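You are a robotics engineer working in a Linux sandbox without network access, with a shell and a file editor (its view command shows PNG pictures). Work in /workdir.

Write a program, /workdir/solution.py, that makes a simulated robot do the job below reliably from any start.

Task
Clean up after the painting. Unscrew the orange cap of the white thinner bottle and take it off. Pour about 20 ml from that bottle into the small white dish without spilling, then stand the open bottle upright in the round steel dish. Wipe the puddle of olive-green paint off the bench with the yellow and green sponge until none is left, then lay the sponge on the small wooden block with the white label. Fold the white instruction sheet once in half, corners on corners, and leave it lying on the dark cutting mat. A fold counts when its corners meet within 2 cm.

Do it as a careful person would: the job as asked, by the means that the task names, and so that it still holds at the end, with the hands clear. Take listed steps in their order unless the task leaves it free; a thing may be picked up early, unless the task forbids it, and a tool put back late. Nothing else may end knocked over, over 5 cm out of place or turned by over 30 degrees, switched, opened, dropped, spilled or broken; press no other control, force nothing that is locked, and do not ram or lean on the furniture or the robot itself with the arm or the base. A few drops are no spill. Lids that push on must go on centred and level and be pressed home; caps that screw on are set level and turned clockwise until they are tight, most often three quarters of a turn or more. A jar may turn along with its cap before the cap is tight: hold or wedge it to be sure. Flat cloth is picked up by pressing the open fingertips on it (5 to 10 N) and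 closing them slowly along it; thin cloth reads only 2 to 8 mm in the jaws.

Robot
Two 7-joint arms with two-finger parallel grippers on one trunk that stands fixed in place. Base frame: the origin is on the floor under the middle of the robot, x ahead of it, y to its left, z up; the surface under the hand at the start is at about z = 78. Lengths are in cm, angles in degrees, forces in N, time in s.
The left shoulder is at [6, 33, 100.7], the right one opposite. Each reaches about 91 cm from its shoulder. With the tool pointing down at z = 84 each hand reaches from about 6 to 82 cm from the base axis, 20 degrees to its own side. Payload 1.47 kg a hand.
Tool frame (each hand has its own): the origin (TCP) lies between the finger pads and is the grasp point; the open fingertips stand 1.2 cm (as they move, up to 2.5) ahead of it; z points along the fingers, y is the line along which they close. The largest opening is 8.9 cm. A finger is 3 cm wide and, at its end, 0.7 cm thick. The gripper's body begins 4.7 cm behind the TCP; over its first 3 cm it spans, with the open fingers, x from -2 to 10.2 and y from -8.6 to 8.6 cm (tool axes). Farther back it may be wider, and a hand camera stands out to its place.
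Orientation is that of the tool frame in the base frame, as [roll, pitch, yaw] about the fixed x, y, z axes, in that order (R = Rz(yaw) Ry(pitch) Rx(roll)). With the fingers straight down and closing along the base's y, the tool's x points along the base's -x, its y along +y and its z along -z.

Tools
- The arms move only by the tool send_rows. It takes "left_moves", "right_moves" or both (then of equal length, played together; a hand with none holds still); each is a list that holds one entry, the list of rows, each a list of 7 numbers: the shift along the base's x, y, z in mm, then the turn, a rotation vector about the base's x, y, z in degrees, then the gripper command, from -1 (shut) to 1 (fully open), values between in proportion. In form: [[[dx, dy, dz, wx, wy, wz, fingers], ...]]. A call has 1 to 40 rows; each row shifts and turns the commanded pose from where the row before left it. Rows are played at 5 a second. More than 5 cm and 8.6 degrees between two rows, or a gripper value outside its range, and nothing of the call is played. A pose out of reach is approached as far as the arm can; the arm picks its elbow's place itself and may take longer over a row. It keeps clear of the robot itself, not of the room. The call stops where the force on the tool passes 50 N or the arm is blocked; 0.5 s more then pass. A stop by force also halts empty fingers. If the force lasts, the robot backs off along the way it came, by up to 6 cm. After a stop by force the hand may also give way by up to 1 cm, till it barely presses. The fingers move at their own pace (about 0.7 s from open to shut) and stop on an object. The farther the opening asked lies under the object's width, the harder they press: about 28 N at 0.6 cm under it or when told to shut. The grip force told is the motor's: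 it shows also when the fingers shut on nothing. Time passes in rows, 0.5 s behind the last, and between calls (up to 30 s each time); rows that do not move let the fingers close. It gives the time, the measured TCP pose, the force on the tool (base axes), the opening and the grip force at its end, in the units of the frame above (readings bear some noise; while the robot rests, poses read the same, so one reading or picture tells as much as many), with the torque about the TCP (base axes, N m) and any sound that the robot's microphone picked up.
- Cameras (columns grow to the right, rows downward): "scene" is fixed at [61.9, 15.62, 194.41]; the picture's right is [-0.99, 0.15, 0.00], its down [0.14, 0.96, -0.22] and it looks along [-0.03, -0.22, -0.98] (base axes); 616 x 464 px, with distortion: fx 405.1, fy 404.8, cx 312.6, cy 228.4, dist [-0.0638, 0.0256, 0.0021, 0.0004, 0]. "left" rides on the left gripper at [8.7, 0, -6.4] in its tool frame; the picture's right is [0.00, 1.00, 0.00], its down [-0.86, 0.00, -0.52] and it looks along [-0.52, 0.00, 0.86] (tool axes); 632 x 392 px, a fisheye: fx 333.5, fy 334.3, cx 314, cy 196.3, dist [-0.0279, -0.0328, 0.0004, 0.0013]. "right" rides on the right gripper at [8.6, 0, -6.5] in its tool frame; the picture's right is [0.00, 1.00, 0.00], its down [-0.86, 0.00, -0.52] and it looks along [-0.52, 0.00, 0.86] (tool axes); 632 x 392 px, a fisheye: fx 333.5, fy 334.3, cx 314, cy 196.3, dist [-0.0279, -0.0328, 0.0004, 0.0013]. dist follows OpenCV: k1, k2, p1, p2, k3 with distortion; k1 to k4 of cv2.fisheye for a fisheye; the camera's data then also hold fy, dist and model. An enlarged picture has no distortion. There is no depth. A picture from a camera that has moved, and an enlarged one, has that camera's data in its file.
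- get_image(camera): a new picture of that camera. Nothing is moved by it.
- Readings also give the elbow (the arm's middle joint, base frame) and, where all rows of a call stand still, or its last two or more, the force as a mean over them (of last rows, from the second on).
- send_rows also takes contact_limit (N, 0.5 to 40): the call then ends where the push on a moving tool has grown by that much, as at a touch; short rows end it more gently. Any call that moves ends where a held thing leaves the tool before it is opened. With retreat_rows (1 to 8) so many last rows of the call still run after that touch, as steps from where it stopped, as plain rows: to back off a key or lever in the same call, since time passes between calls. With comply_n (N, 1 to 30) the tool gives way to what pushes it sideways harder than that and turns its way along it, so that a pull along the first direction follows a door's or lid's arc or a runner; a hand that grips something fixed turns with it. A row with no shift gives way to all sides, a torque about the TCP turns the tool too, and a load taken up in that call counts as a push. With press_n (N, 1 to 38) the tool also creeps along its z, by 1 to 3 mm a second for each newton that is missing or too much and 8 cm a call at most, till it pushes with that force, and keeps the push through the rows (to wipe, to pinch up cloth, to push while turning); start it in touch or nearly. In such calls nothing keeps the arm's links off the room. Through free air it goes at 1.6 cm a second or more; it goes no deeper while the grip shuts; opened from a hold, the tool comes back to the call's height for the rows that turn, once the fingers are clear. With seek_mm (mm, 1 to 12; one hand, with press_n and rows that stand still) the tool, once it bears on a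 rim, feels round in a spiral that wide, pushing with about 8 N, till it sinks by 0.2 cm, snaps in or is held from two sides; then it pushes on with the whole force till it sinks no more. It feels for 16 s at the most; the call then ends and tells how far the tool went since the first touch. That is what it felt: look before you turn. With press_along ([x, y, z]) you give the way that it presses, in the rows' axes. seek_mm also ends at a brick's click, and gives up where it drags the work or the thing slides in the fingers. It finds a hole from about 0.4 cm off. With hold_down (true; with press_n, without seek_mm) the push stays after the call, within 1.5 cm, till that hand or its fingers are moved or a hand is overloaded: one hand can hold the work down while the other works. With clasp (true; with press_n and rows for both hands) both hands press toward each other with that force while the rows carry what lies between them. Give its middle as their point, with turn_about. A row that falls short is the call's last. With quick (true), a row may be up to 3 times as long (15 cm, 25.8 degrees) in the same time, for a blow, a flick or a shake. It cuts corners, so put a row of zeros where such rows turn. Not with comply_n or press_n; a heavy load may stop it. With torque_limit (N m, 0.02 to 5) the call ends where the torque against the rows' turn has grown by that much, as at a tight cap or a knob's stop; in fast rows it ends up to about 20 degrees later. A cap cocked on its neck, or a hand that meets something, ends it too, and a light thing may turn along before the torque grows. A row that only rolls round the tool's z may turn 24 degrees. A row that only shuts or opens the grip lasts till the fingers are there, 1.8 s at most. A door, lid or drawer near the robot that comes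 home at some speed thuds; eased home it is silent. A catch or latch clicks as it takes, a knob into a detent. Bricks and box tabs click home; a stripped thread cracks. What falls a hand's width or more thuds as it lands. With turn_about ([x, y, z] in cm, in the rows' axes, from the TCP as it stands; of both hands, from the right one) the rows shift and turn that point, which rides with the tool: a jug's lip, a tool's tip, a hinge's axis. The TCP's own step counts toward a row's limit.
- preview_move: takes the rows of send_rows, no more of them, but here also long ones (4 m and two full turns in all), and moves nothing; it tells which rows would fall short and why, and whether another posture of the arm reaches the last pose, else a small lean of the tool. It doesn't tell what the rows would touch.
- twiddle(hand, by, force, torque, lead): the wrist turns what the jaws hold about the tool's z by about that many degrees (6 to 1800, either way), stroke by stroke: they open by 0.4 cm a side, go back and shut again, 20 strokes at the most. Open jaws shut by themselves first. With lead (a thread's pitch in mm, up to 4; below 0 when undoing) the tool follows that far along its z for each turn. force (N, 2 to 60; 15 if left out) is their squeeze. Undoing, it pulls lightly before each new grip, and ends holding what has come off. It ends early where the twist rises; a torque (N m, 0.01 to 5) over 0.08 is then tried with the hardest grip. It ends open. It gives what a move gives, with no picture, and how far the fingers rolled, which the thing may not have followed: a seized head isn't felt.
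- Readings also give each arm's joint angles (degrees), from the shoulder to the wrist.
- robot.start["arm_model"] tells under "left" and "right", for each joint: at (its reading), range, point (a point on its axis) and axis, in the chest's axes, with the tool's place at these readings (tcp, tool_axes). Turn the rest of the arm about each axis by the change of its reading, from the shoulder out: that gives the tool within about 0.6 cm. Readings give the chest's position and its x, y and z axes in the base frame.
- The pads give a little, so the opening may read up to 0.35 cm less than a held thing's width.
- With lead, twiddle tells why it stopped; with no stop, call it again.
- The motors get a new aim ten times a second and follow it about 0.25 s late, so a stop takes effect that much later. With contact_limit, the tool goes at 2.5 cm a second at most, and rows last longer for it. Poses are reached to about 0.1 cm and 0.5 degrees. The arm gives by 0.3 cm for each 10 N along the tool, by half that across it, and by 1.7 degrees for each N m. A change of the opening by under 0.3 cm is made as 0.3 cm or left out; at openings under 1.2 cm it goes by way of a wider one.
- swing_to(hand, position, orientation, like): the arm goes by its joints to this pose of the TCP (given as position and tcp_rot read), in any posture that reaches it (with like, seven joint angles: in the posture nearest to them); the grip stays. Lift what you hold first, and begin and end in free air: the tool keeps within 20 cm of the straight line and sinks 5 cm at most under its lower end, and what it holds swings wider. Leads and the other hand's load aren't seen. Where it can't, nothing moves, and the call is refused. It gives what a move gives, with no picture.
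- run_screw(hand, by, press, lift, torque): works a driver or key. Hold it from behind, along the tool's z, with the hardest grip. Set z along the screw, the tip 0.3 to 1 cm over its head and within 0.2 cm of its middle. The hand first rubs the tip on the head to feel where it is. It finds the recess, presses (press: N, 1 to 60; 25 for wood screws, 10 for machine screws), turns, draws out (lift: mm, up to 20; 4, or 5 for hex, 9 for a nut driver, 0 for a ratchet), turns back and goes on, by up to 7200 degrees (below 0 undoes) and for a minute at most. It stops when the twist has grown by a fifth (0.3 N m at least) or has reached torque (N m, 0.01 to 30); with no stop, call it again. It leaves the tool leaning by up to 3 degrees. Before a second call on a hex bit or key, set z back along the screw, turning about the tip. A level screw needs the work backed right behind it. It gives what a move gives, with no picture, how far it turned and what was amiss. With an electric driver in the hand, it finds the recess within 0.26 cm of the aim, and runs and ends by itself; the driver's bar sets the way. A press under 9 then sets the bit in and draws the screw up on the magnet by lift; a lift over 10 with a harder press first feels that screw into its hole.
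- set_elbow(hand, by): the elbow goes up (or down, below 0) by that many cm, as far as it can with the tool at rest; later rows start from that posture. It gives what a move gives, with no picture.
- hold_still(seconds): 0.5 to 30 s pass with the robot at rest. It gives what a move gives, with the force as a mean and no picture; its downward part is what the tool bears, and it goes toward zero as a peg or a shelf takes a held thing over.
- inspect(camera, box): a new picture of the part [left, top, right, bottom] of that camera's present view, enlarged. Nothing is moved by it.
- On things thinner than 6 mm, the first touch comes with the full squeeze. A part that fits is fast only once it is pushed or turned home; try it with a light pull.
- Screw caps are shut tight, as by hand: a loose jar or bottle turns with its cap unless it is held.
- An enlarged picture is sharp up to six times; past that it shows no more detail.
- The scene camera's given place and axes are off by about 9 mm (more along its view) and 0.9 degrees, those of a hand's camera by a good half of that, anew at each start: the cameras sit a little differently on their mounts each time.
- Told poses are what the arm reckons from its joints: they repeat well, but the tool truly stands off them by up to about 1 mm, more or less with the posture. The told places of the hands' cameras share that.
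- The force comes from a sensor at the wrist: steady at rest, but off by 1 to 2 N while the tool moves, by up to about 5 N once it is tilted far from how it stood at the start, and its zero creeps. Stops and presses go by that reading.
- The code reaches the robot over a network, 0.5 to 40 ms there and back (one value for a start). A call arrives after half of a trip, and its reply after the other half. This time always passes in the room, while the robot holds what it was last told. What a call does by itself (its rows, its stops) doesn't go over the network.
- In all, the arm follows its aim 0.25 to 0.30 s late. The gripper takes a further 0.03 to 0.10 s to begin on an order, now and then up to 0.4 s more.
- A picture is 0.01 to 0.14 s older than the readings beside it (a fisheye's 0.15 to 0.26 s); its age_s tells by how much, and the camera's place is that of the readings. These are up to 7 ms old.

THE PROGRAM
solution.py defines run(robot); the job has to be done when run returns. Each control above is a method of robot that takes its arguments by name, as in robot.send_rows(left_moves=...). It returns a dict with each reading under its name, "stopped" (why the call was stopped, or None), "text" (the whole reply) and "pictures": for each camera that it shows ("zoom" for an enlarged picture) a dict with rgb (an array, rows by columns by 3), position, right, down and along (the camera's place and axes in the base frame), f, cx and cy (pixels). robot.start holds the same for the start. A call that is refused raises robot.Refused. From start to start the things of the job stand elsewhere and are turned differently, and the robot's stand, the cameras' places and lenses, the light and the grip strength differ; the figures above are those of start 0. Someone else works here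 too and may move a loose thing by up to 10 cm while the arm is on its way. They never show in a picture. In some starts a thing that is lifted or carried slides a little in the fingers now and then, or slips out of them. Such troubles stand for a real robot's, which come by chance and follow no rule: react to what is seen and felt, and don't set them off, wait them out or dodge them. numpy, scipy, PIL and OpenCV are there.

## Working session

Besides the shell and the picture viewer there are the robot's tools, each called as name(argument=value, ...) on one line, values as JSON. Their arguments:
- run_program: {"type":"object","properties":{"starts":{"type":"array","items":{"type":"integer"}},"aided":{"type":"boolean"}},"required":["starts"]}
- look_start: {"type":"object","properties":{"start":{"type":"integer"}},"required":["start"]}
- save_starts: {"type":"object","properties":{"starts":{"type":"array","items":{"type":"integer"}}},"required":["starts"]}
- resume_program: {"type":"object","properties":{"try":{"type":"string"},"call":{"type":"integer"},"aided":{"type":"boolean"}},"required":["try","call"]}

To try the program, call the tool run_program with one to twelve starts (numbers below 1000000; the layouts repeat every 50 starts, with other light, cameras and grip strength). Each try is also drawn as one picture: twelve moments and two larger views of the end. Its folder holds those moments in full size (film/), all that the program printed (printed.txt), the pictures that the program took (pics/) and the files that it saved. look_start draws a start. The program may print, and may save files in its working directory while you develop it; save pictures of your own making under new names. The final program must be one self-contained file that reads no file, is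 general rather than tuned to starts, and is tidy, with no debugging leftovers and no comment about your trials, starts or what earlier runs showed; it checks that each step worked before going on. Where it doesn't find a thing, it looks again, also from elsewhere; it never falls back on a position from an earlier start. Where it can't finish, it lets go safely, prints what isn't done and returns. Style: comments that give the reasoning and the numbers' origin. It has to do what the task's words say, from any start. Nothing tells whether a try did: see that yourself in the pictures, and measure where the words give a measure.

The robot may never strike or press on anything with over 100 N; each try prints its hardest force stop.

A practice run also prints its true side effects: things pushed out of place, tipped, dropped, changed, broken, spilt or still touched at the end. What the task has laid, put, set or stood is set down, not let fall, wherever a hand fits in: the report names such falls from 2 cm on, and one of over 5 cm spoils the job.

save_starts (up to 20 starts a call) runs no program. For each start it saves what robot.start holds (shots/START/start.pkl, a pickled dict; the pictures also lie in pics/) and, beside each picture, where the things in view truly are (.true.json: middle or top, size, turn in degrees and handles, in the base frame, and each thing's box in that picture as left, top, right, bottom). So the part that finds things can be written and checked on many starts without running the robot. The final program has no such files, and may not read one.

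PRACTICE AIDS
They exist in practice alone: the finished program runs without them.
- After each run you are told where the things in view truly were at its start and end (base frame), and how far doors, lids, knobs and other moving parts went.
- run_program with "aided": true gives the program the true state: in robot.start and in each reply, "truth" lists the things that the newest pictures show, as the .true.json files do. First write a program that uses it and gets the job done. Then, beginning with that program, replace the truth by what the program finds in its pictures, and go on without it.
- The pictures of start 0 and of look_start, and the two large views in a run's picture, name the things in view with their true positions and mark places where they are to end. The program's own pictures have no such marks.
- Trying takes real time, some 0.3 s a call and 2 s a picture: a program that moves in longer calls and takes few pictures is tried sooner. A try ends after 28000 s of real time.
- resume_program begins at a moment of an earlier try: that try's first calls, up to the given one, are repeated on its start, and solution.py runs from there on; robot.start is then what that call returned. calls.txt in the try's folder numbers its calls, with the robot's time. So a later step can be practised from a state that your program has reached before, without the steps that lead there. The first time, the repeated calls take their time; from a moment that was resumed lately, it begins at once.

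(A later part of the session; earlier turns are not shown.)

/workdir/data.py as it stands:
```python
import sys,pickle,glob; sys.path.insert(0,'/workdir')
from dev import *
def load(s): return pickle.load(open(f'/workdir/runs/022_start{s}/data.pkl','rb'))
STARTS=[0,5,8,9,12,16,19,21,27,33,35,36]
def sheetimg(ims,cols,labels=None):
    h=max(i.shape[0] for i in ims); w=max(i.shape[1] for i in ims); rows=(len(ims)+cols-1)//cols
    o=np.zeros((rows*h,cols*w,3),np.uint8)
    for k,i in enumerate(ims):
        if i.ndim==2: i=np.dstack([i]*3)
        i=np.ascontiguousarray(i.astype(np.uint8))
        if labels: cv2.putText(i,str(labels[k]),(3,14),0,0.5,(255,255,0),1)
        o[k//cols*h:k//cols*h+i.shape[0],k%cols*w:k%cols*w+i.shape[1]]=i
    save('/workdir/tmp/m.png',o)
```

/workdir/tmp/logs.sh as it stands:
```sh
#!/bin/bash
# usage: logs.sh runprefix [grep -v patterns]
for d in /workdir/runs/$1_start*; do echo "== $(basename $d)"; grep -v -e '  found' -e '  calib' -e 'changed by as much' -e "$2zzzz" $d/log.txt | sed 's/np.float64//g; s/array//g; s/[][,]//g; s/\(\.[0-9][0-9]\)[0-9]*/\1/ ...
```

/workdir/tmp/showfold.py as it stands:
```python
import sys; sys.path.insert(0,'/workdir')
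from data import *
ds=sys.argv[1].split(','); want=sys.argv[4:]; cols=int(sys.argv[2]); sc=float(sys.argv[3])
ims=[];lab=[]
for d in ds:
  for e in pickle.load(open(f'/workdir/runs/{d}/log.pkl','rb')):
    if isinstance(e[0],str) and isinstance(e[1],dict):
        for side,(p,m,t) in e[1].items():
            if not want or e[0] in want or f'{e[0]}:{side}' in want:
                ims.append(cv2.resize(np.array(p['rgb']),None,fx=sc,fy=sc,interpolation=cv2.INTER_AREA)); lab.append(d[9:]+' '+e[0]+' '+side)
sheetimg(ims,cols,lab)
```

```bash
cd /workdir; tmp/logs.sh 029 'File \|^    \|Traceback\|'; python tmp/showfold.py 029_start38,029_start21,029_start20,029_start33 4 0.7 arch rolled up
```

```text
== 029_start20
survey sim 22.1 real 50| plan (1 0 46) (2.0 2.0)| blocked 0.0| arch 0.4 9.7 0.0 0.4 -9.8 0.0 29.6 -10.6 0.3 29.6 10.1 0.3 29.21 29.23| press -1.7 0.5 5.1 31.01 40.49 115.1 | covered -0.06| rolled 2.7 10.1 7.8 2.3 -10.6 6.4 29.7 -10.2 0.3 29.5 10.5 0.4 27.9 28.07| end 0.36 0.4 20.65| far end -0. 0.22 0.9 | up 20.5 10.2 10.2 20.1 -10.5 10.3 29.8 -10.4 0.3 29.7 10.4 0.4 13.48 13.9 | end 0.37 0.36 20.6| flap 25.5 0. 0. 0.05 -0. -0.09| laid 26.7 10.3 0.5 26.7 -10.5 0.5 29.8 -10.4 0.3 29.7 10.4 0.4 3.03 3.03| end 0.38 0.38 20.6| flap 26.7 0. 0. 0.1 0.05 0.24| laid 27.6 10.2 0.9 27.3 -10.6 1.0 29.8 -10.4 0.3 29.7 10.4 0.4 2.2 2.53| end 0.37 0.35 20.6| flap 27.9 0. 0. 0.05 0.05 -0.09| laid 21.1 10.3 8.0 20.9 -10.5 8.0 29.8 -10.4 0.3 29.7 10.4 0.4 11.51 11.73| end 0.25 0.38 20.6| flap 29.1 0. 0. 0.05 0.05 0.24| laid 0.2 10.2 0.3 0.4 -10.5 1.4 29.8 -10.4 0.3 29.7 10.4 0.4 29.52 29.44| end 0.23 0.36 20.6| flap 30.3 0. 0. 0.1 0.05 0.24| laid 0.2 10.2 0.3 0.4 -10.5 1.4 29.8 -10.4 0.3 29.7 10.4 0.4 29.52 29.44|a_geom.Trouble: the flap can't be laid straight|
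== 029_start21
survey sim 22.1 real 55| plan (1 0 46) (2.0 2.0)| blocked 0.0| arch 0.2 9.2 0.1 0.3 -10.3 0.0 29.5 -11.0 0.3 29.4 9.8 0.3 29.22 29.24| press -1.9 0.8 5. 29.89 32.41 118.4 | covered 0.14| rolled 3.0 9.4 8.5 2.0 -11.2 6.0 29.6 -10.7 0.3 29.5 10.1 0.4 27.73 28.19| end 0.35 0.4 20.9| far end -0.05 -0.4 0.24| up 21.0 10.3 9.9 20.7 -10.5 9.8 29.6 -10.3 0.3 29.6 10.6 0.4 12.78 13.05| end 0.37 0.39 20.95| flap 25.5 0. 0. -0.05 0.08 -0.09| laid 26.7 10.0 0.4 26.0 -10.8 0.8 29.6 -10.3 0.3 29.6 10.6 0.4 2.91 3.72| end 0.37 0.38 20.95| flap 26.7 0. 0. -0.05 0.03 -0.09| laid 26.3 10.1 1.8 25.8 -10.7 2.2 29.6 -10.3 0.3 29.6 10.6 0.4 3.56 4.31| end 0.36 0.37 21.0| flap 27.9 0. 0. -0.1 0.05 -0.09| laid 0.2 10.5 1.7 0.2 -10.2 1.0 29.6 -10.3 0.3 29.6 10.6 0.4 29.42 29.48| end 0.24 0.38 21.05| flap 29.1 0. 0. -0.1 0.07 0.24| laid 0.2 10.5 1.7 0.2 -10.2 1.0 29.6 -10.3 0.3 29.6 10.6 0.4 29.42 29.48| end 0.24 0.38 21.05| flap 30.3 0. 0. -0.1 0.08 -0.09| laid 0.2 10.5 1.7 0.2 -10.2 1.0 29.6 -10.3 0.3 29.6 10.6 0.4 29.42 29.48|a_geom.Trouble: the flap can't be laid straight|
== 029_start33
survey sim 24.1 real 51| plan (4 -20 46) ((1.30) (1.71))| blocked 0.12| arch 0.8 10.3 0.2 0.3 -9.9 0.1 29.1 -11.0 0.3 29.7 9.7 0.5 28.94 28.81| press 0.4 0.2 4.5 33.51 34.39 112.11| covered -1.37| rolled 3.9 10.4 5.2 4.4 -9.8 7.2 32.0 -11.1 0.3 32.5 9.7 0.4 29.03 28.46|a_geom.Trouble: the right hand doesn't get under the sheet|
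== 029_start38
survey sim 22.6 real 51| plan (0 -40 46) ((0.68) (1.68))| blocked 0.0| arch 0.3 9.5 0.0 0.5 -10.1 0.0 29.4 -10.9 0.3 29.6 9.9 0.3 29.32 28.94| press 0.8 0.2 4.1 33.39 36.4 111.8 | covered -0.12| rolled 3.3 10.5 7.0 2.5 -10.2 6.9 29.8 -11.3 0.3 30.5 9.5 0.4 28.01 28.1 | end 0.38 0.4 21.0| far end 0.68 -0.82 -1.41| up 19.7 11.1 10.0 20.9 -9.6 10.4 29.3 -10.4 0.3 29.5 10.4 0.4 13.72 13.2 | end 0.39 0.4 21.05| flap 25.5 0. 0. -0.15 -0.07 -0.09| laid 27.1 10.7 0.4 27.5 -10.2 0.4 29.3 -10.4 0.3 29.5 10.4 0.4 2.4 1.81| end 0.39 0.4 21.0| flap 26.7 0. 0. -0.1 -0.05 0.24| laid 18.5 10.9 7.5 19.4 -9.9 7.5 29.4 -10.4 0.3 29.5 10.4 0.4 13.09 12.32| end 0.38 0.4 21.05| flap 27.9 0. 0. -0.15 -0.08 0.24| laid 0.0 10.4 1.7 -0.1 -10.2 1.1 29.4 -10.4 0.3 29.4 10.4 0.4 29.37 29.54| end 0.27 0.4 21.05| flap 29.1 0. 0. -0.15 -0.08 0.24| laid 0.0 10.4 1.7 -0.1 -10.2 1.1 29.4 -10.4 0.3 29.4 10.4 0.4 29.37 29.54| end 0.26 0.4 20.95| flap 30.3 0. 0. -0.2 -0.08 0.24| laid 0.0 10.4 1.7 -0.1 -10.2 1.1 29.4 -10.4 0.3 29.4 10.4 0.4 29.37 29.54|a_geom.Trouble: the flap can't be laid straight|
```

View /workdir/tmp/m.png

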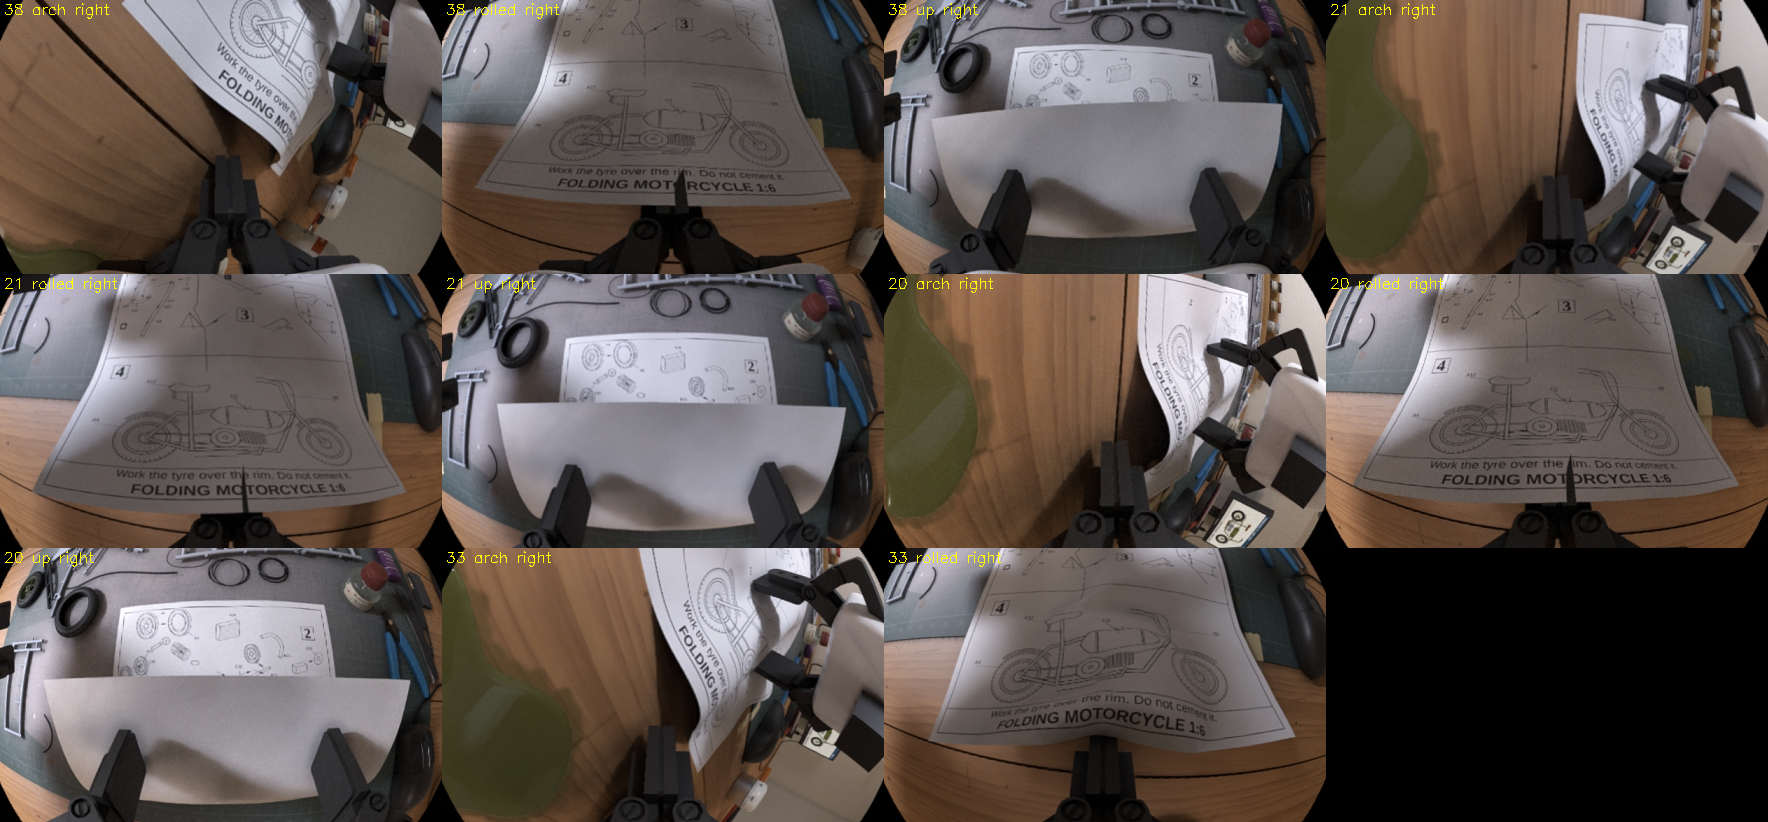

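```bash
cd /workdir; ls; wc -l src/*.py; cat src/i_fold.py
```

```text
__pycache__
data.py
dev.py
devmain.py
exp_fold14.py
expa.py
lib.py
montage.py
pics
runs
shots
solution.py
src
start0
tmp
truth.py
v.sh
   85 src/a_geom.py
   83 src/b_view.py
  153 src/c_hand.py
   94 src/d_calib.py
  156 src/e_find.py
  106 src/f_room.py
   86 src/g_liquid.py
  471 src/h_job.py
  256 src/i_fold.py
 1490 total
from h_job import *


# ------------------------------------------------------------------- the sheet

LENGTH, WIDTH = 29.7, 21.0  # A4


def steps_down(image, axis):
    """How far the light falls from the 0.3 cm before each cell (0.05 cm) to the 0.3 cm behind it.
    Paper against the mat gives the full 0.5, a printed line much less."""
    return np.clip(ndimage.correlate1d(image, np.r_[np.ones(6), 0, -np.ones(6)] / 6, axis), -0.1, 0.5)


def find_end(view, pose, depth):
    """Measures the far end of the paper against the dark mat, as a sheet at `pose` has it, give or
    take 3 cm. Its sides are read over its last `depth` cm. Returns how far it lies ahead, how far
    to the left and how it is turned, or None if it isn't seen."""
    along, across = np.arange(-4, 4.5, 0.05), np.arange(-14, 14, 0.05)

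    def light(turn):
        grid = np.dstack([*np.meshgrid(along, across, indexing="ij"), np.zeros((len(along), len(across)))])
        return view.sample(view.logs[..., 2], SHEET.placed(pose, grid @ matrix(Z * turn).T + [LENGTH / 2, 0, 78.35]))

    turns = np.arange(-9, 9.1, 0.33)
    fronts = np.array([steps_down(light(turn), 0)[:, np.abs(across) < 8].mean(1) for turn in turns])
    fronts = ndimage.gaussian_filter(fronts, 2.5)  # the clipped steps have flat tops
    best, row = np.unravel_index(np.argmax(fronts), fronts.shape)
    strip = light(turns[best])[max(row - int(depth / 0.05), 0):max(row - 3, 1)]
    lefts = ndimage.gaussian_filter1d(steps_down(strip, 1).mean(0), 2.5)
    rights = ndimage.gaussian_filter1d(steps_down(strip[:, ::-1], 1).mean(0)[::-1], 2.5)
    sides = (lefts[:, None] + rights) / 2 * (np.abs(across[:, None] - across - WIDTH - 0.2) < 0.8)
    left, right = np.unravel_index(np.argmax(sides), sides.shape)
    print('  end', fronts.max().round(2), sides.max().round(2), (across[left] - across[right]).round(2))  #DEV
    if min(fronts.max(), sides.max()) < 0.15:
        return None
    middle = matrix(Z * turns[best]) @ [along[row], (across[left] + across[right]) / 2, 0]
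    return np.array([middle[0], middle[1], turns[best]])


class Fold:
    """Folds the near half of the sheet over onto the far half. A full pinch would crumple it, so
    the left hand only arches it, and the right one goes in under the arch and turns the half over.
    Places on the sheet are: along it from the near edge, left of its middle, up from the bench."""

    def __init__(self, job):
        self.job, self.left, self.right, self.room = job, job.left, job.right, job.room
        self.pose = None

    def offset(self, along, left, up=0.0):
        return matrix(Z * self.pose[2]) @ [along, left, up]

    def place(self, along, left, up=0.0):
        return at(self.pose, BENCH) + self.offset(along - LENGTH / 2, left, up)

    def leaning(self, toward, lean, camera):
        """The tool leant toward an azimuth of the sheet, its camera that far round from there."""
        return pointing(self.pose[2] + toward + camera, lean, self.pose[2] + toward)

    def tips(self, place, rot, width=0.0):
        """The pose that has the middle of the fingertips at that place."""
        return self.place(*place) - rot[:, 2] * tip_ahead(width), rot

    def note(self, tag, *hands):  #DEV
        truth = [t for t in self.left.state.get('truth', []) if t['name'] == 'instruction sheet']  #DEV
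        if 'truth' not in self.left.state: return  #DEV
        views = {hand.side: hand.look() for hand in hands}  #DEV
        truth = [t for t in self.left.state.get('truth', []) if t['name'] == 'instruction sheet']  #DEV
        corners = np.array(truth[0]['own_corners']) if truth else None  #DEV
        self.job.log.append((tag, {side: (v.picture, getattr(self, side).mount, v.tone) for side, v in views.items()}, corners,  #DEV
                             self.pose.copy(), {h.side: (h.pos, h.rot, h.width, h.reading('elbow')) for h in (self.left, self.right)}))  #DEV
        if truth:  #DEV
            local = (corners - self.place(0, 0)) @ matrix(Z * self.pose[2])  #DEV
            print(' ', tag, local.round(1).tolist(), np.linalg.norm(corners[:2] - corners[:1:-1], axis=1))  #DEV

    def find(self):
        """Looks at the sheet from above."""
        left = self.left
        pose = self.job.place_of(SHEET)
        left.opening = OPEN
        left.travel(*vantage(at(pose, BENCH) - 3 * X, 36, pointing(0, 25)))
        self.pose = self.job.spot(left, SHEET).copy()
        self.pose[2] = wrap(self.pose[2], 180)

    def plan(self):
        """How far to draw the sheet back, and how the shut right hand comes in, so that the hand
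        stays clear of what stands in front. Best is straight on and as flat as the knuckles let it."""
        def merit(choice):
            back, toward, lean = choice
            blade, fork = self.leaning(toward, lean, 90), self.leaning(0, 40, 0)
            roll = turn_of(fork @ blade.T)
            poses = [self.tips((along - back, -2.5, up), blade) for along, up in ((-2, 0.7), (0.8, 0.7), (4.5, 2.5))]
            poses += [self.tips((4.5 - back, -2.5, 2.5 + part), matrix(roll * part) @ blade) for part in (0.3, 0.6, 1)]
            points = [hand_points(pos, rot, 0) for pos, rot in poses]
            points.append([self.place(-back, left) for left in range(-13, 9)])
            room = min(self.room.clearance(np.vstack(points), [SHEET]), 2.0)
            # Beyond x = 67 the left hand would be at full stretch at the sheet's far end.
            return room - abs(toward) / 60 - (46 - lean) / 15 - abs(back - max(self.pose[0] - 67, 1)) / 3, room

        choice = max(product((0, 1, 2, 3, 4), range(-40, 41, 10), (46, 42, 38, 34)), key=merit)
        print('  plan', choice, merit(choice))  #DEV
        return choice

    def arch(self, back):
        """The left fingertips press on the sheet, draw it clear of the model parts beside and behind
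        it, and close by 1.6 cm. That far from the edge the arch is wide there, and springs back flat."""
        left = self.left
        rot = self.leaning(0, 10, 0)
        left.opening = OPEN
        left.travel(*self.tips((11, 0, 18), rot, OPEN))
        left.move(*self.tips((11, 0, 1.5), rot, OPEN))
        unloaded = left.reading("moment")
        if not left.touch(3):
            raise Trouble("the left hand doesn't meet the sheet")
        drag = self.offset(-back, -2.5)
        left.shift(drag, step=0.5, press_n=3)
        self.pose = self.pose + drag
        for _ in range(6):
            # Both fingertips have to bear: the torque tells how far off the middle the force acts.
            left.grip(OPEN, rows=3, press_n=8)
            axis = left.rot[:, 0]
            off = -100 * (left.reading("moment") - unloaded) @ axis / max(left.reading("force")[2], 1)
            if abs(off) < 1.5:
                break
            left.send([np.r_[0, 0, 0, axis * -0.8 * np.clip(off / 4.8, -1, 1)]], press_n=8)
        left.grip(7.3, rows=5, press_n=8)

    def go_under(self, blade):
        """The shut right fingers go in under the arch. False if they would meet the paper's edge."""
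        left, right = self.left, self.right
        right.opening = 0
        right.travel(*self.tips((-6, 0, 18), blade))
        right.path([self.tips(place, blade) for place in ((-2.5, 0, 7), (-2, 0, 0.7))], step=2)
        view = right.look()
        window = np.array([[self.place(0.4, side, up) for side in np.arange(-1.5, 1.6, 0.25)] for up in (0.7, 1.0, 1.3)])
        blocked = view.sample(white(*view.tints), window).mean()
        print('  blocked', blocked)  #DEV
        self.note('arch', right)  #DEV
        if blocked > 0.3:
            return False
        right.path([self.tips(place, blade) for place in ((0.8, 0, 0.7), (2.0, 0, 1.2))], step=0.7)
        left.grip(OPEN, rows=3, press_n=5)
        right.move(*self.tips((4.5, 0, 2.5), blade), step=0.7)
        return True

    def press(self, place, rot, opening):
        """The left hand lets go of the sheet, if it holds it, and holds it down at another place."""
        left = self.left
        left.opening = opening
        left.travel(*self.tips(np.add(place, (0, 6, 8)), rot, opening))
        left.move(*self.tips(np.add(place, (0, 0, 2.8)), rot, opening), step=1.5)
        if not left.touch(3.2, limit=4):
            raise Trouble("the left hand doesn't meet the sheet")
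        left.shift(-0.4 * Z)  # the arm gives: this brings the force to about 6 N
        print('  press', left.reading('force'), left.reading('elbow'))  #DEV

    def let_go(self, along, left, up):
        self.left.path([(self.left.pos + 2 * Z, self.left.rot), (self.left.pos + self.offset(along, left, up), self.left.rot)], step=2)

    def lift(self):
        """With the far half held, the right hand rolls till its fingers lie side by side, spreads
        them, and raises the near half. False if the paper doesn't lie on them."""
        right = self.right
        self.let_go(4, 3, 8)
        self.press((25, 7, 0), self.leaning(-55, 40, 0), 5.0)
        fork = self.leaning(0, 40, 0)
        right.move(*self.tips((4.5, 0, 3.5), fork), step=1)
        view = right.look()
        fingers = right.pos + np.array([[[1.5, side, ahead] for side in (-0.4, 0, 0.4)] for ahead in (0.5, 1.3, 2.1)]) @ fork.T
        covered = view.sample(view.tints[2], fingers).mean()
        print('  covered', covered)  #DEV
        self.note('rolled', right)  #DEV
        if covered < -0.7:  # the black fingers themselves are seen
            return False
        right.opening = OPEN
        right.move(*self.tips((4.5, 0, 3.5), fork, OPEN))
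        right.grip(OPEN)
        # An arc round the middle of the sheet, where the crease is to be.
        right.path([self.tips(place, fork, OPEN) for place in ((7.5, 0, 6), (10.5, 0, 8), (13.5, 0, 8.7))], step=1)
        self.let_go(0, 12, 7)
        right.move(*self.tips((17, 0, 8.5), fork, OPEN), step=1)
        return True

    def lower(self, aim):
        """Brings the flap down from where its edge is in the air, till that edge lies."""
        along, left, turn = aim
        fork = self.leaning(turn, 40, 0)
        if self.right.pos[2] < BENCH + 6:
            self.right.shift(self.offset(-1, 0, 3), step=1)
        self.right.path([self.tips(place, fork, OPEN) for place in ((along - 1.2, left, 6), (along, left, 3))], step=1)

    def align(self):
        """Lays the flap's edge on the far edge. White on white can't be measured, so the flap is
        first laid 1.2 cm too far, against the dark mat, and set straight there."""
        right, beyond = self.right, 1.2
        end = find_end(right.look(), self.pose, 2.5)
        if end is None:
            raise Trouble("the sheet's far edge isn't seen")
        middle = self.place(LENGTH + end[0], end[1])
        self.pose = np.r_[(middle - LENGTH / 2 * heading(self.pose[2] + end[2]))[:2], self.pose[2] + end[2]]
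        print('  far end', end)  #DEV
        self.note('up', right)  #DEV
        aim = np.array([25.5, 0.0, 0.0])  # the flap reaches about 5.5 cm past the fingertips
        right.move(*self.tips((21, 0, 7.5), self.leaning(0, 40, 0), OPEN), step=1)
        for _ in range(5):
            self.lower(aim)
            end = find_end(right.look(), self.pose, 0.8)
            print('  flap', aim, end)  #DEV
            self.note('laid', right)  #DEV
            if end is None or end[0] - abs(np.radians(end[2])) * WIDTH / 2 < 0.35:
                aim[0] += 1.2
                continue
            aim -= [end[0] - beyond, end[1] - 5.5 * np.radians(end[2]), end[2]]
            if abs(end[1]) < 0.5 and abs(end[2]) < 2:
                break
        else:
            raise Trouble("the flap can't be laid straight")
        self.lower(aim - [beyond, 0, 0])
        self.note('final', right)  #DEV
        right.touch(3)
        self.note('pressed', right)  #DEV

    def crease(self):
        """The left hand pins the flap, and the right one presses the fold flat, spot by spot: a
        stroke along it would drag the paper."""
        right = self.right
        self.press((27.3, 7.5, 0), self.leaning(-60, 40, 90), 0.0)
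        right.shift(self.offset(-2, -2, 5), step=1.5)
        self.note('pinned', right)  #DEV
        thumb = self.leaning(0, 25, 90)
        right.opening = 0
        right.move(*self.tips((17.5, -2, 8), thumb))
        # First 2 cm from the fold, which gathers the loop there, then on the fold itself.
        for along, side in [(17.2, side) for side in (0, 6, -6)] + [(15.8, side) for side in (-9, -6, -3, 0, 3, 6)]:
            high = 5 if along > 17 else 3
            right.path([(right.pos + Z * max(BENCH + 5 - right.pos[2], 0), thumb), self.tips((along + 0.7, side, high), thumb),
                        self.tips((along, side, 0.9), thumb)], step=1.5)
            right.move(*self.tips((along, side, -0.1), thumb), step=0.5)
            print('  dab', along, side, right.reading('force'))  #DEV
        right.shift(3 * Z)
        self.let_go(0, 8, 10)
        right.shift(self.offset(0, -10, 12))

    def run(self):
        left, right = self.left, self.right
        self.find()
        back, toward, lean = self.plan()
        self.arch(back)
        if not (self.go_under(self.leaning(toward, lean, 90)) and self.lift()):
            raise Trouble("the right hand doesn't get under the sheet")
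        self.align()
        self.crease()
        right.park()
        left.travel(*vantage(self.place(22, 0), 34, self.leaning(-10, 31, 0)))
        self.note('end', left)  #DEV
        left.park()
```

```bash
cd /workdir; cat src/a_geom.py src/b_view.py src/c_hand.py; cat devmain.py; cat solution.py
```

```text
import time
from functools import cached_property
from itertools import product

import cv2
import numpy as np
from scipy import ndimage
from scipy.optimize import least_squares, minimize
from scipy.spatial.transform import Rotation

X, Y, Z = np.eye(3)


class Trouble(Exception):
    """A step can't be finished; the text says why."""


class Slipped(Trouble):
    """A carried thing has left the fingers."""


# ------------------------------------------------------------------ geometry

def heading(degrees):
    """The level unit vector with that azimuth."""
    return np.array([np.cos(np.radians(degrees)), np.sin(np.radians(degrees)), 0.0])


def azimuth(vector):
    return float(np.degrees(np.arctan2(vector[1], vector[0])))


def wrap(degrees, period=360):
    return (degrees + period / 2) % period - period / 2


def at(point, z):
    """The point's x and y at height z."""
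    return np.array([point[0], point[1], z], float)


def apart(a, b):
    """The level distance of two points."""
    return float(np.hypot(a[0] - b[0], a[1] - b[1]))


def ramp(value, low, high):
    """0 at `low`, 1 at `high`, and level beyond them."""
    return np.clip((value - low) / (high - low), 0, 1)


def matrix(turn):
    """The matrix of a rotation vector in degrees."""
    return Rotation.from_rotvec(np.radians(turn)).as_matrix()


def turn_of(rot):
    return np.degrees(Rotation.from_matrix(rot).as_rotvec())


def pointing(camera, lean=0.0, toward=None):
    """The tool pointing down with its camera on the side of azimuth `camera`, then leant so
    that the fingers point `lean` degrees off the vertical toward an azimuth (the camera's)."""
    tilt = np.cross(heading(camera if toward is None else toward), Z) * lean
    return matrix(tilt) @ matrix(Z * camera) @ np.diag([1.0, -1.0, -1.0])


def tilt_and_camera(rot):
    """Undoes `pointing`: the lean as a rotation vector, and the camera's azimuth."""
    axis = np.cross(-Z, rot[:, 2])
    size = np.linalg.norm(axis)
    tilt = axis / max(size, 1e-9) * np.degrees(np.arctan2(size, -rot[2, 2]))
    return tilt, azimuth(matrix(-tilt) @ rot[:, 0])


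def tip_ahead(width):
    """How far the fingertips stand ahead of the TCP: they swing forward as they close."""
    return float(np.interp(width, [0, 5, 7, 7.7, 8.36, 8.9], [2.6, 2.35, 1.95, 1.75, 1.52, 1.3]))


def vantage(target, distance, rot):
    """The pose from which a hand's camera sees the target at that distance, 23 degrees off the
    fingers' line: a little above the picture's middle, where the fingers don't hide it."""
    sight = rot @ np.array([-np.sin(np.radians(23)), 0, np.cos(np.radians(23))])
    return target - sight * distance - rot @ np.array([8.7, 0, -6.4]), rot
from a_geom import *


# ------------------------------------------------------------------- cameras

# The bench's wood as log(red/green), log(blue/green) and log(green), for a camera with no cast.
WOOD = np.array([0.33, -0.41, 4.5])


class View:
    """A picture with its camera. `mount` corrects the camera's told place: a shift (cm) and a
    turn (degrees), both in the camera's own axes. `tone` is how that camera shows the bench."""

    def __init__(self, picture, mount=np.zeros(6), tone=WOOD):
        self.picture, self.tone = picture, tone
        self.rgb = np.ascontiguousarray(picture["rgb"], np.uint8)
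        told = np.array([picture["right"], picture["down"], picture["along"]], float).T
        self.position = np.array(picture["position"], float) + told @ mount[:3]
        self.axes = told @ matrix(mount[3:])
        self.f = picture["f"]
        self.scale = np.array([picture["f"], picture.get("fy", picture["f"])])
        self.middle = np.array([picture["cx"], picture["cy"]])
        self.fisheye = picture["dist"] if picture.get("model") == "fisheye" else None

    def bend(self, angle):
        k = self.fisheye
        return angle * (1 + k[0] * angle ** 2 + k[1] * angle ** 4 + k[2] * angle ** 6 + k[3] * angle ** 8)

    def project(self, points):
        """Pixels of base-frame points; far outside the picture where the lens doesn't see them."""
        local = (np.asarray(points, float) - self.position) @ self.axes
        off = np.hypot(local[..., 0], local[..., 1]) + 1e-9
        angle = np.arctan2(off, local[..., 2])
        seen = angle < 1.1
        angle = np.minimum(angle, 1.1)
        radius = np.where(seen, np.tan(angle) if self.fisheye is None else self.bend(angle), 9.0)
        return local[..., :2] * (radius / off)[..., None] * self.scale + self.middle

    def rays(self, pixels):
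        flat = (np.asarray(pixels, float) - self.middle) / self.scale
        radius = np.hypot(flat[..., 0], flat[..., 1]) + 1e-9
        if self.fisheye is None:
            angle = np.arctan(radius)
        else:
            table = np.linspace(0, 1.25, 500)
            angle = np.interp(radius, self.bend(table), table)
        local = np.concatenate([flat * (np.sin(angle) / radius)[..., None], np.cos(angle)[..., None]], -1)
        return local @ self.axes.T

    def on_level(self, pixels, z):
        """Where the pixels' rays meet the level z."""
        rays = self.rays(pixels)
        return self.position + rays * ((z - self.position[2]) / rays[..., 2])[..., None]

    def sample(self, image, points):
        """The image's values at a two-dimensional array of base-frame points."""
        pixels = self.project(points).astype(np.float32)
        return cv2.remap(image, pixels[..., 0], pixels[..., 1], cv2.INTER_LINEAR)

    def colours(self, points):  #DEV
        return self.sample(self.rgb, points)  #DEV

    @cached_property
    def usable(self):
        """1 where the picture shows the room, 0 in the lens's black corners and on the fingers."""
        dark = (cv2.blur(self.rgb, (5, 5)).max(-1) < 45).astype(np.uint8)
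        if self.fisheye is None:
            return np.ones(dark.shape, np.float32)
        _, labels = cv2.connectedComponents(cv2.morphologyEx(dark, cv2.MORPH_OPEN, np.ones((7, 7))))
        rim = np.unique(np.r_[labels[-1], labels[:, 0], labels[:, -1]])
        return 1 - cv2.dilate(np.isin(labels, rim[rim > 0]).astype(np.float32), np.ones((7, 7)))

    @cached_property
    def logs(self):
        red, green, blue = np.moveaxis(np.log(cv2.GaussianBlur(self.rgb.astype(np.float32), (0, 0), 0.8) + 4), -1, 0)
        return np.dstack([red - green, blue - green, green])

    @cached_property
    def tints(self):
        """Redness, warmth and light, free of the camera's cast and gain. Shade and glare move a
        colour along the line from wood to grey; redness is measured across that line."""
        red, blue, light = np.moveaxis((self.logs - self.tone + WOOD).astype(np.float32), -1, 0)
        return red + 0.55 * blue, red - blue, light - WOOD[2].astype(np.float32)
from a_geom import *
from b_view import *


# --------------------------------------------------------------------- hands

OPEN = 8.9
CLEAR = 98.0  # at this height the fingers pass 4 cm over the bottle, the tallest thing on the bench


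class Hand:
    """One arm with its gripper and camera. Both hands share `state`, the newest readings."""

    def __init__(self, robot, state, side):
        self.robot, self.state, self.side = robot, state, side
        self.sign = 1 if side == "left" else -1
        self.shoulder = np.array([6.0, 33.0 * self.sign, 100.7])
        self.opening = OPEN
        self.carrying = False
        self.mount, self.tone = np.zeros(6), WOOD
        self.first_sight = View(state["pictures"][side]), self.pos, self.rot

    def call(self, name, **arguments):
        reply = getattr(self.robot, name)(**arguments)
        self.state.update(reply)
        if self.carrying and "left the" in (reply.get("stopped") or ""):
            self.carrying = False
            raise Slipped("it slipped out of the fingers")
        return reply

    def reading(self, name):
        return np.array(self.state[f"{self.side}_{name}"], float)

    @property
    def pos(self):
        return self.reading("position")

    @property
    def rot(self):
        return Rotation.from_euler("xyz", self.reading("tcp_rot"), degrees=True).as_matrix()

    @property
    def width(self):
        return float(self.reading("gripper_width"))

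    def outward(self, point):
        """The azimuth from the shoulder to the point."""
        return azimuth(np.asarray(point) - self.shoulder)

    def reaches(self, point, limit=67.0):
        """Pointing down, the tool gets 71 cm from the shoulder; the rest is margin."""
        return apart(point, self.shoulder) <= limit

    def send(self, rows, **options):
        """Plays rows of six numbers; returns why they were stopped, or None."""
        jaw = float(np.clip(2 * self.opening / OPEN - 1, -1, 1))
        rows = [[*map(float, row), jaw] for row in rows]
        for first in range(0, len(rows), 40):
            moves = {f"{self.side}_moves": [rows[first:first + 40]]}
            stopped = self.call("send_rows", **moves, **options)["stopped"]
            if stopped:
                print('  STOP', self.side, stopped[15:110])  #DEV
                return stopped
        return None

    def path(self, poses, step=3.5, turn=8.0, **options):
        """Straight lines through (position, orientation) poses, `step` cm and `turn` degrees a row."""
        pos, rot, rows = self.pos, self.rot, []
        for next_pos, next_rot in poses:
            shift, swing = next_pos - pos, turn_of(next_rot @ rot.T)
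            count = int(max(np.linalg.norm(shift) / step, np.linalg.norm(swing) / turn)) + 1
            rows += [[*(10 * shift / count), *(swing / count)]] * count
            pos, rot = next_pos, next_rot
        return self.send(rows, **options)

    def move(self, pos, rot=None, **options):
        return self.path([(pos, self.rot if rot is None else rot)], **options)

    def shift(self, by, **options):
        return self.move(self.pos + by, **options)

    def travel(self, pos, rot, step=3.5, turn=8.0):
        """A straight move that turns the way round that the last joint allows: its stop lies
        where the camera faces the arm's own shoulder, so the camera never passes that side."""
        start = self.pos
        (tilt0, camera0), (tilt1, camera1) = tilt_and_camera(self.rot), tilt_and_camera(rot)
        by_joint = self.outward(start) + self.sign * self.reading("joint angles")[6]
        camera0 = by_joint + wrap(camera0 - by_joint)
        camera1 = self.outward(pos) + wrap(camera1 - self.outward(pos))
        count = int(max(np.linalg.norm(pos - start) / step,
                        np.hypot(camera1 - camera0, np.linalg.norm(tilt1 - tilt0)) / turn) * 1.03) + 1
        poses = [(start + (pos - start) * part,
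                  matrix(tilt0 + (tilt1 - tilt0) * part) @ pointing(camera0 + (camera1 - camera0) * part))
                 for part in np.linspace(0, 1, count + 1)[1:]]
        self.path(poses, step=step, turn=turn)
        self.arrive(pos, rot)

    def arrive(self, pos, rot):
        """Checks that a pose in free air was reached, and makes up a shortfall once."""
        for last in (False, True):
            if np.linalg.norm(self.pos - pos) < 0.5 and np.linalg.norm(turn_of(rot @ self.rot.T)) < 2:
                return
            print('  SHORT', self.side, self.pos - pos, turn_of(rot @ self.rot.T), self.reading("joint angles"))  #DEV
            if last:
                raise Trouble(f"the {self.side} hand can't get to {np.round(pos)}")
            self.move(pos, rot, step=2.0)

    def rise(self, z, **options):
        if self.pos[2] < z - 0.5:
            self.move(at(self.pos, z), **options)

    def grip(self, opening, rows=1, **options):
        """Drives the jaws to that opening and returns the one they came to."""
        self.opening = opening
        self.send([np.zeros(6)] * rows, **options)
        return self.width

    def hold(self, opening, width):
        """Closes on a thing; true if the jaws then press, and stand within 0.5 cm of its width."""
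        self.carrying = abs(self.grip(opening) - width) < 0.5 and self.reading("gripper_force") > 2.5
        print('  hold', self.side, self.width, self.reading("gripper_force"))  #DEV
        return self.carrying

    def release(self, opening):
        self.carrying = False
        self.grip(opening)

    def touch(self, depth, limit=3.0):
        """Sinks by up to `depth`; true if it met something."""
        return self.shift(-Z * depth, step=0.4, contact_limit=limit) is not None

    def picture(self, name, **arguments):
        # A picture is up to 0.26 s old: without a pause it shows the arm still settling.
        time.sleep(0.4)
        pictures = self.call(name, camera=self.side, **arguments)["pictures"]
        return View(pictures.get("zoom") or pictures[self.side], self.mount, self.tone)

    def look(self):
        return self.picture("get_image")

    def zoom(self, point, radius):
        """An enlarged picture of what lies within `radius` cm of a point."""
        first, first_pos, first_rot = self.first_sight
        point = first_pos + first_rot @ self.rot.T @ (point - self.pos)
        height, width = first.rgb.shape[:2]
        half = min(np.arctan(radius / np.linalg.norm(point - first.position)) * first.f, height / 2)
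        u, v = np.clip(first.project(point), half, [width - half, height - half])
        return self.picture("inspect", box=[int(u - half), int(v - half), int(u + half), int(v + half)])

    def park(self):
        """Out to its own side, clear of the other arm's work and high above the bench."""
        self.rise(CLEAR)
        self.travel(np.array([34.0, 50.0 * self.sign, 108.0]), pointing(0))
import sys,os,re,pickle,traceback,contextlib
sys.path.insert(0,'/workdir')
from dev import *
from i_fold import *
def weigh(j):
    R=j.right; j.place_of(DISH); j.see_mouth(); R.travel(MEETING,pointing(APPROACH,45),turn=5); j.go_to_dish()
    empty=j.tilt_to(66); j.tilt_to(78,0.2)
    for tilt in (89,93):
        pose,way=j.pouring(tilt); R.move(*pose,turn=4)
        for k in range(9):
            R.call('hold_still',seconds=0.5 if k<4 else 2); f=R.reading('mean force'); t=R.state['time_s']
            v=R.zoom(at(j.room.poses[DISH],DISH.top),4.8); rim=find_rim(v,j.room.poses[DISH])
            j.log.append((tilt,way,v.picture,R.mount,R.tone,j.room.poses[DISH],j.mouth,R.pos,R.rot,t))
            print('W',tilt,t,f,R.reading('moment')*100,round(poured(wall_tint(v,rim,way),empty),1))
    print(poured(j.tilt_to(80,4),empty))
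def run(robot,plan):
    start=int(re.search(r'start(\d+)',os.getcwd()).group(1)); t0=time.time(); j=Job(robot); last=''
    with open('log.txt','w',buffering=1) as f, contextlib.redirect_stdout(f):
        try:
            for name in ['survey']+plan.get(start,plan.get(None)).split():
                if name=='fold': Fold(j).run()
                elif name=='weigh': weigh(j)
                else: getattr(j,name)()
                last=f"{name} sim {j.left.state['time_s']} real {round(time.time()-t0)}"; print(last)
        except Exception as e:
            traceback.print_exc(file=f); last+=' FAILED '+repr(e)
    pickle.dump(j.log,open('log.pkl','wb')); print(last)
import sys; sys.path.insert(0,'/workdir')
import devmain
def run(robot): devmain.run(robot,{None:'fold'})
```

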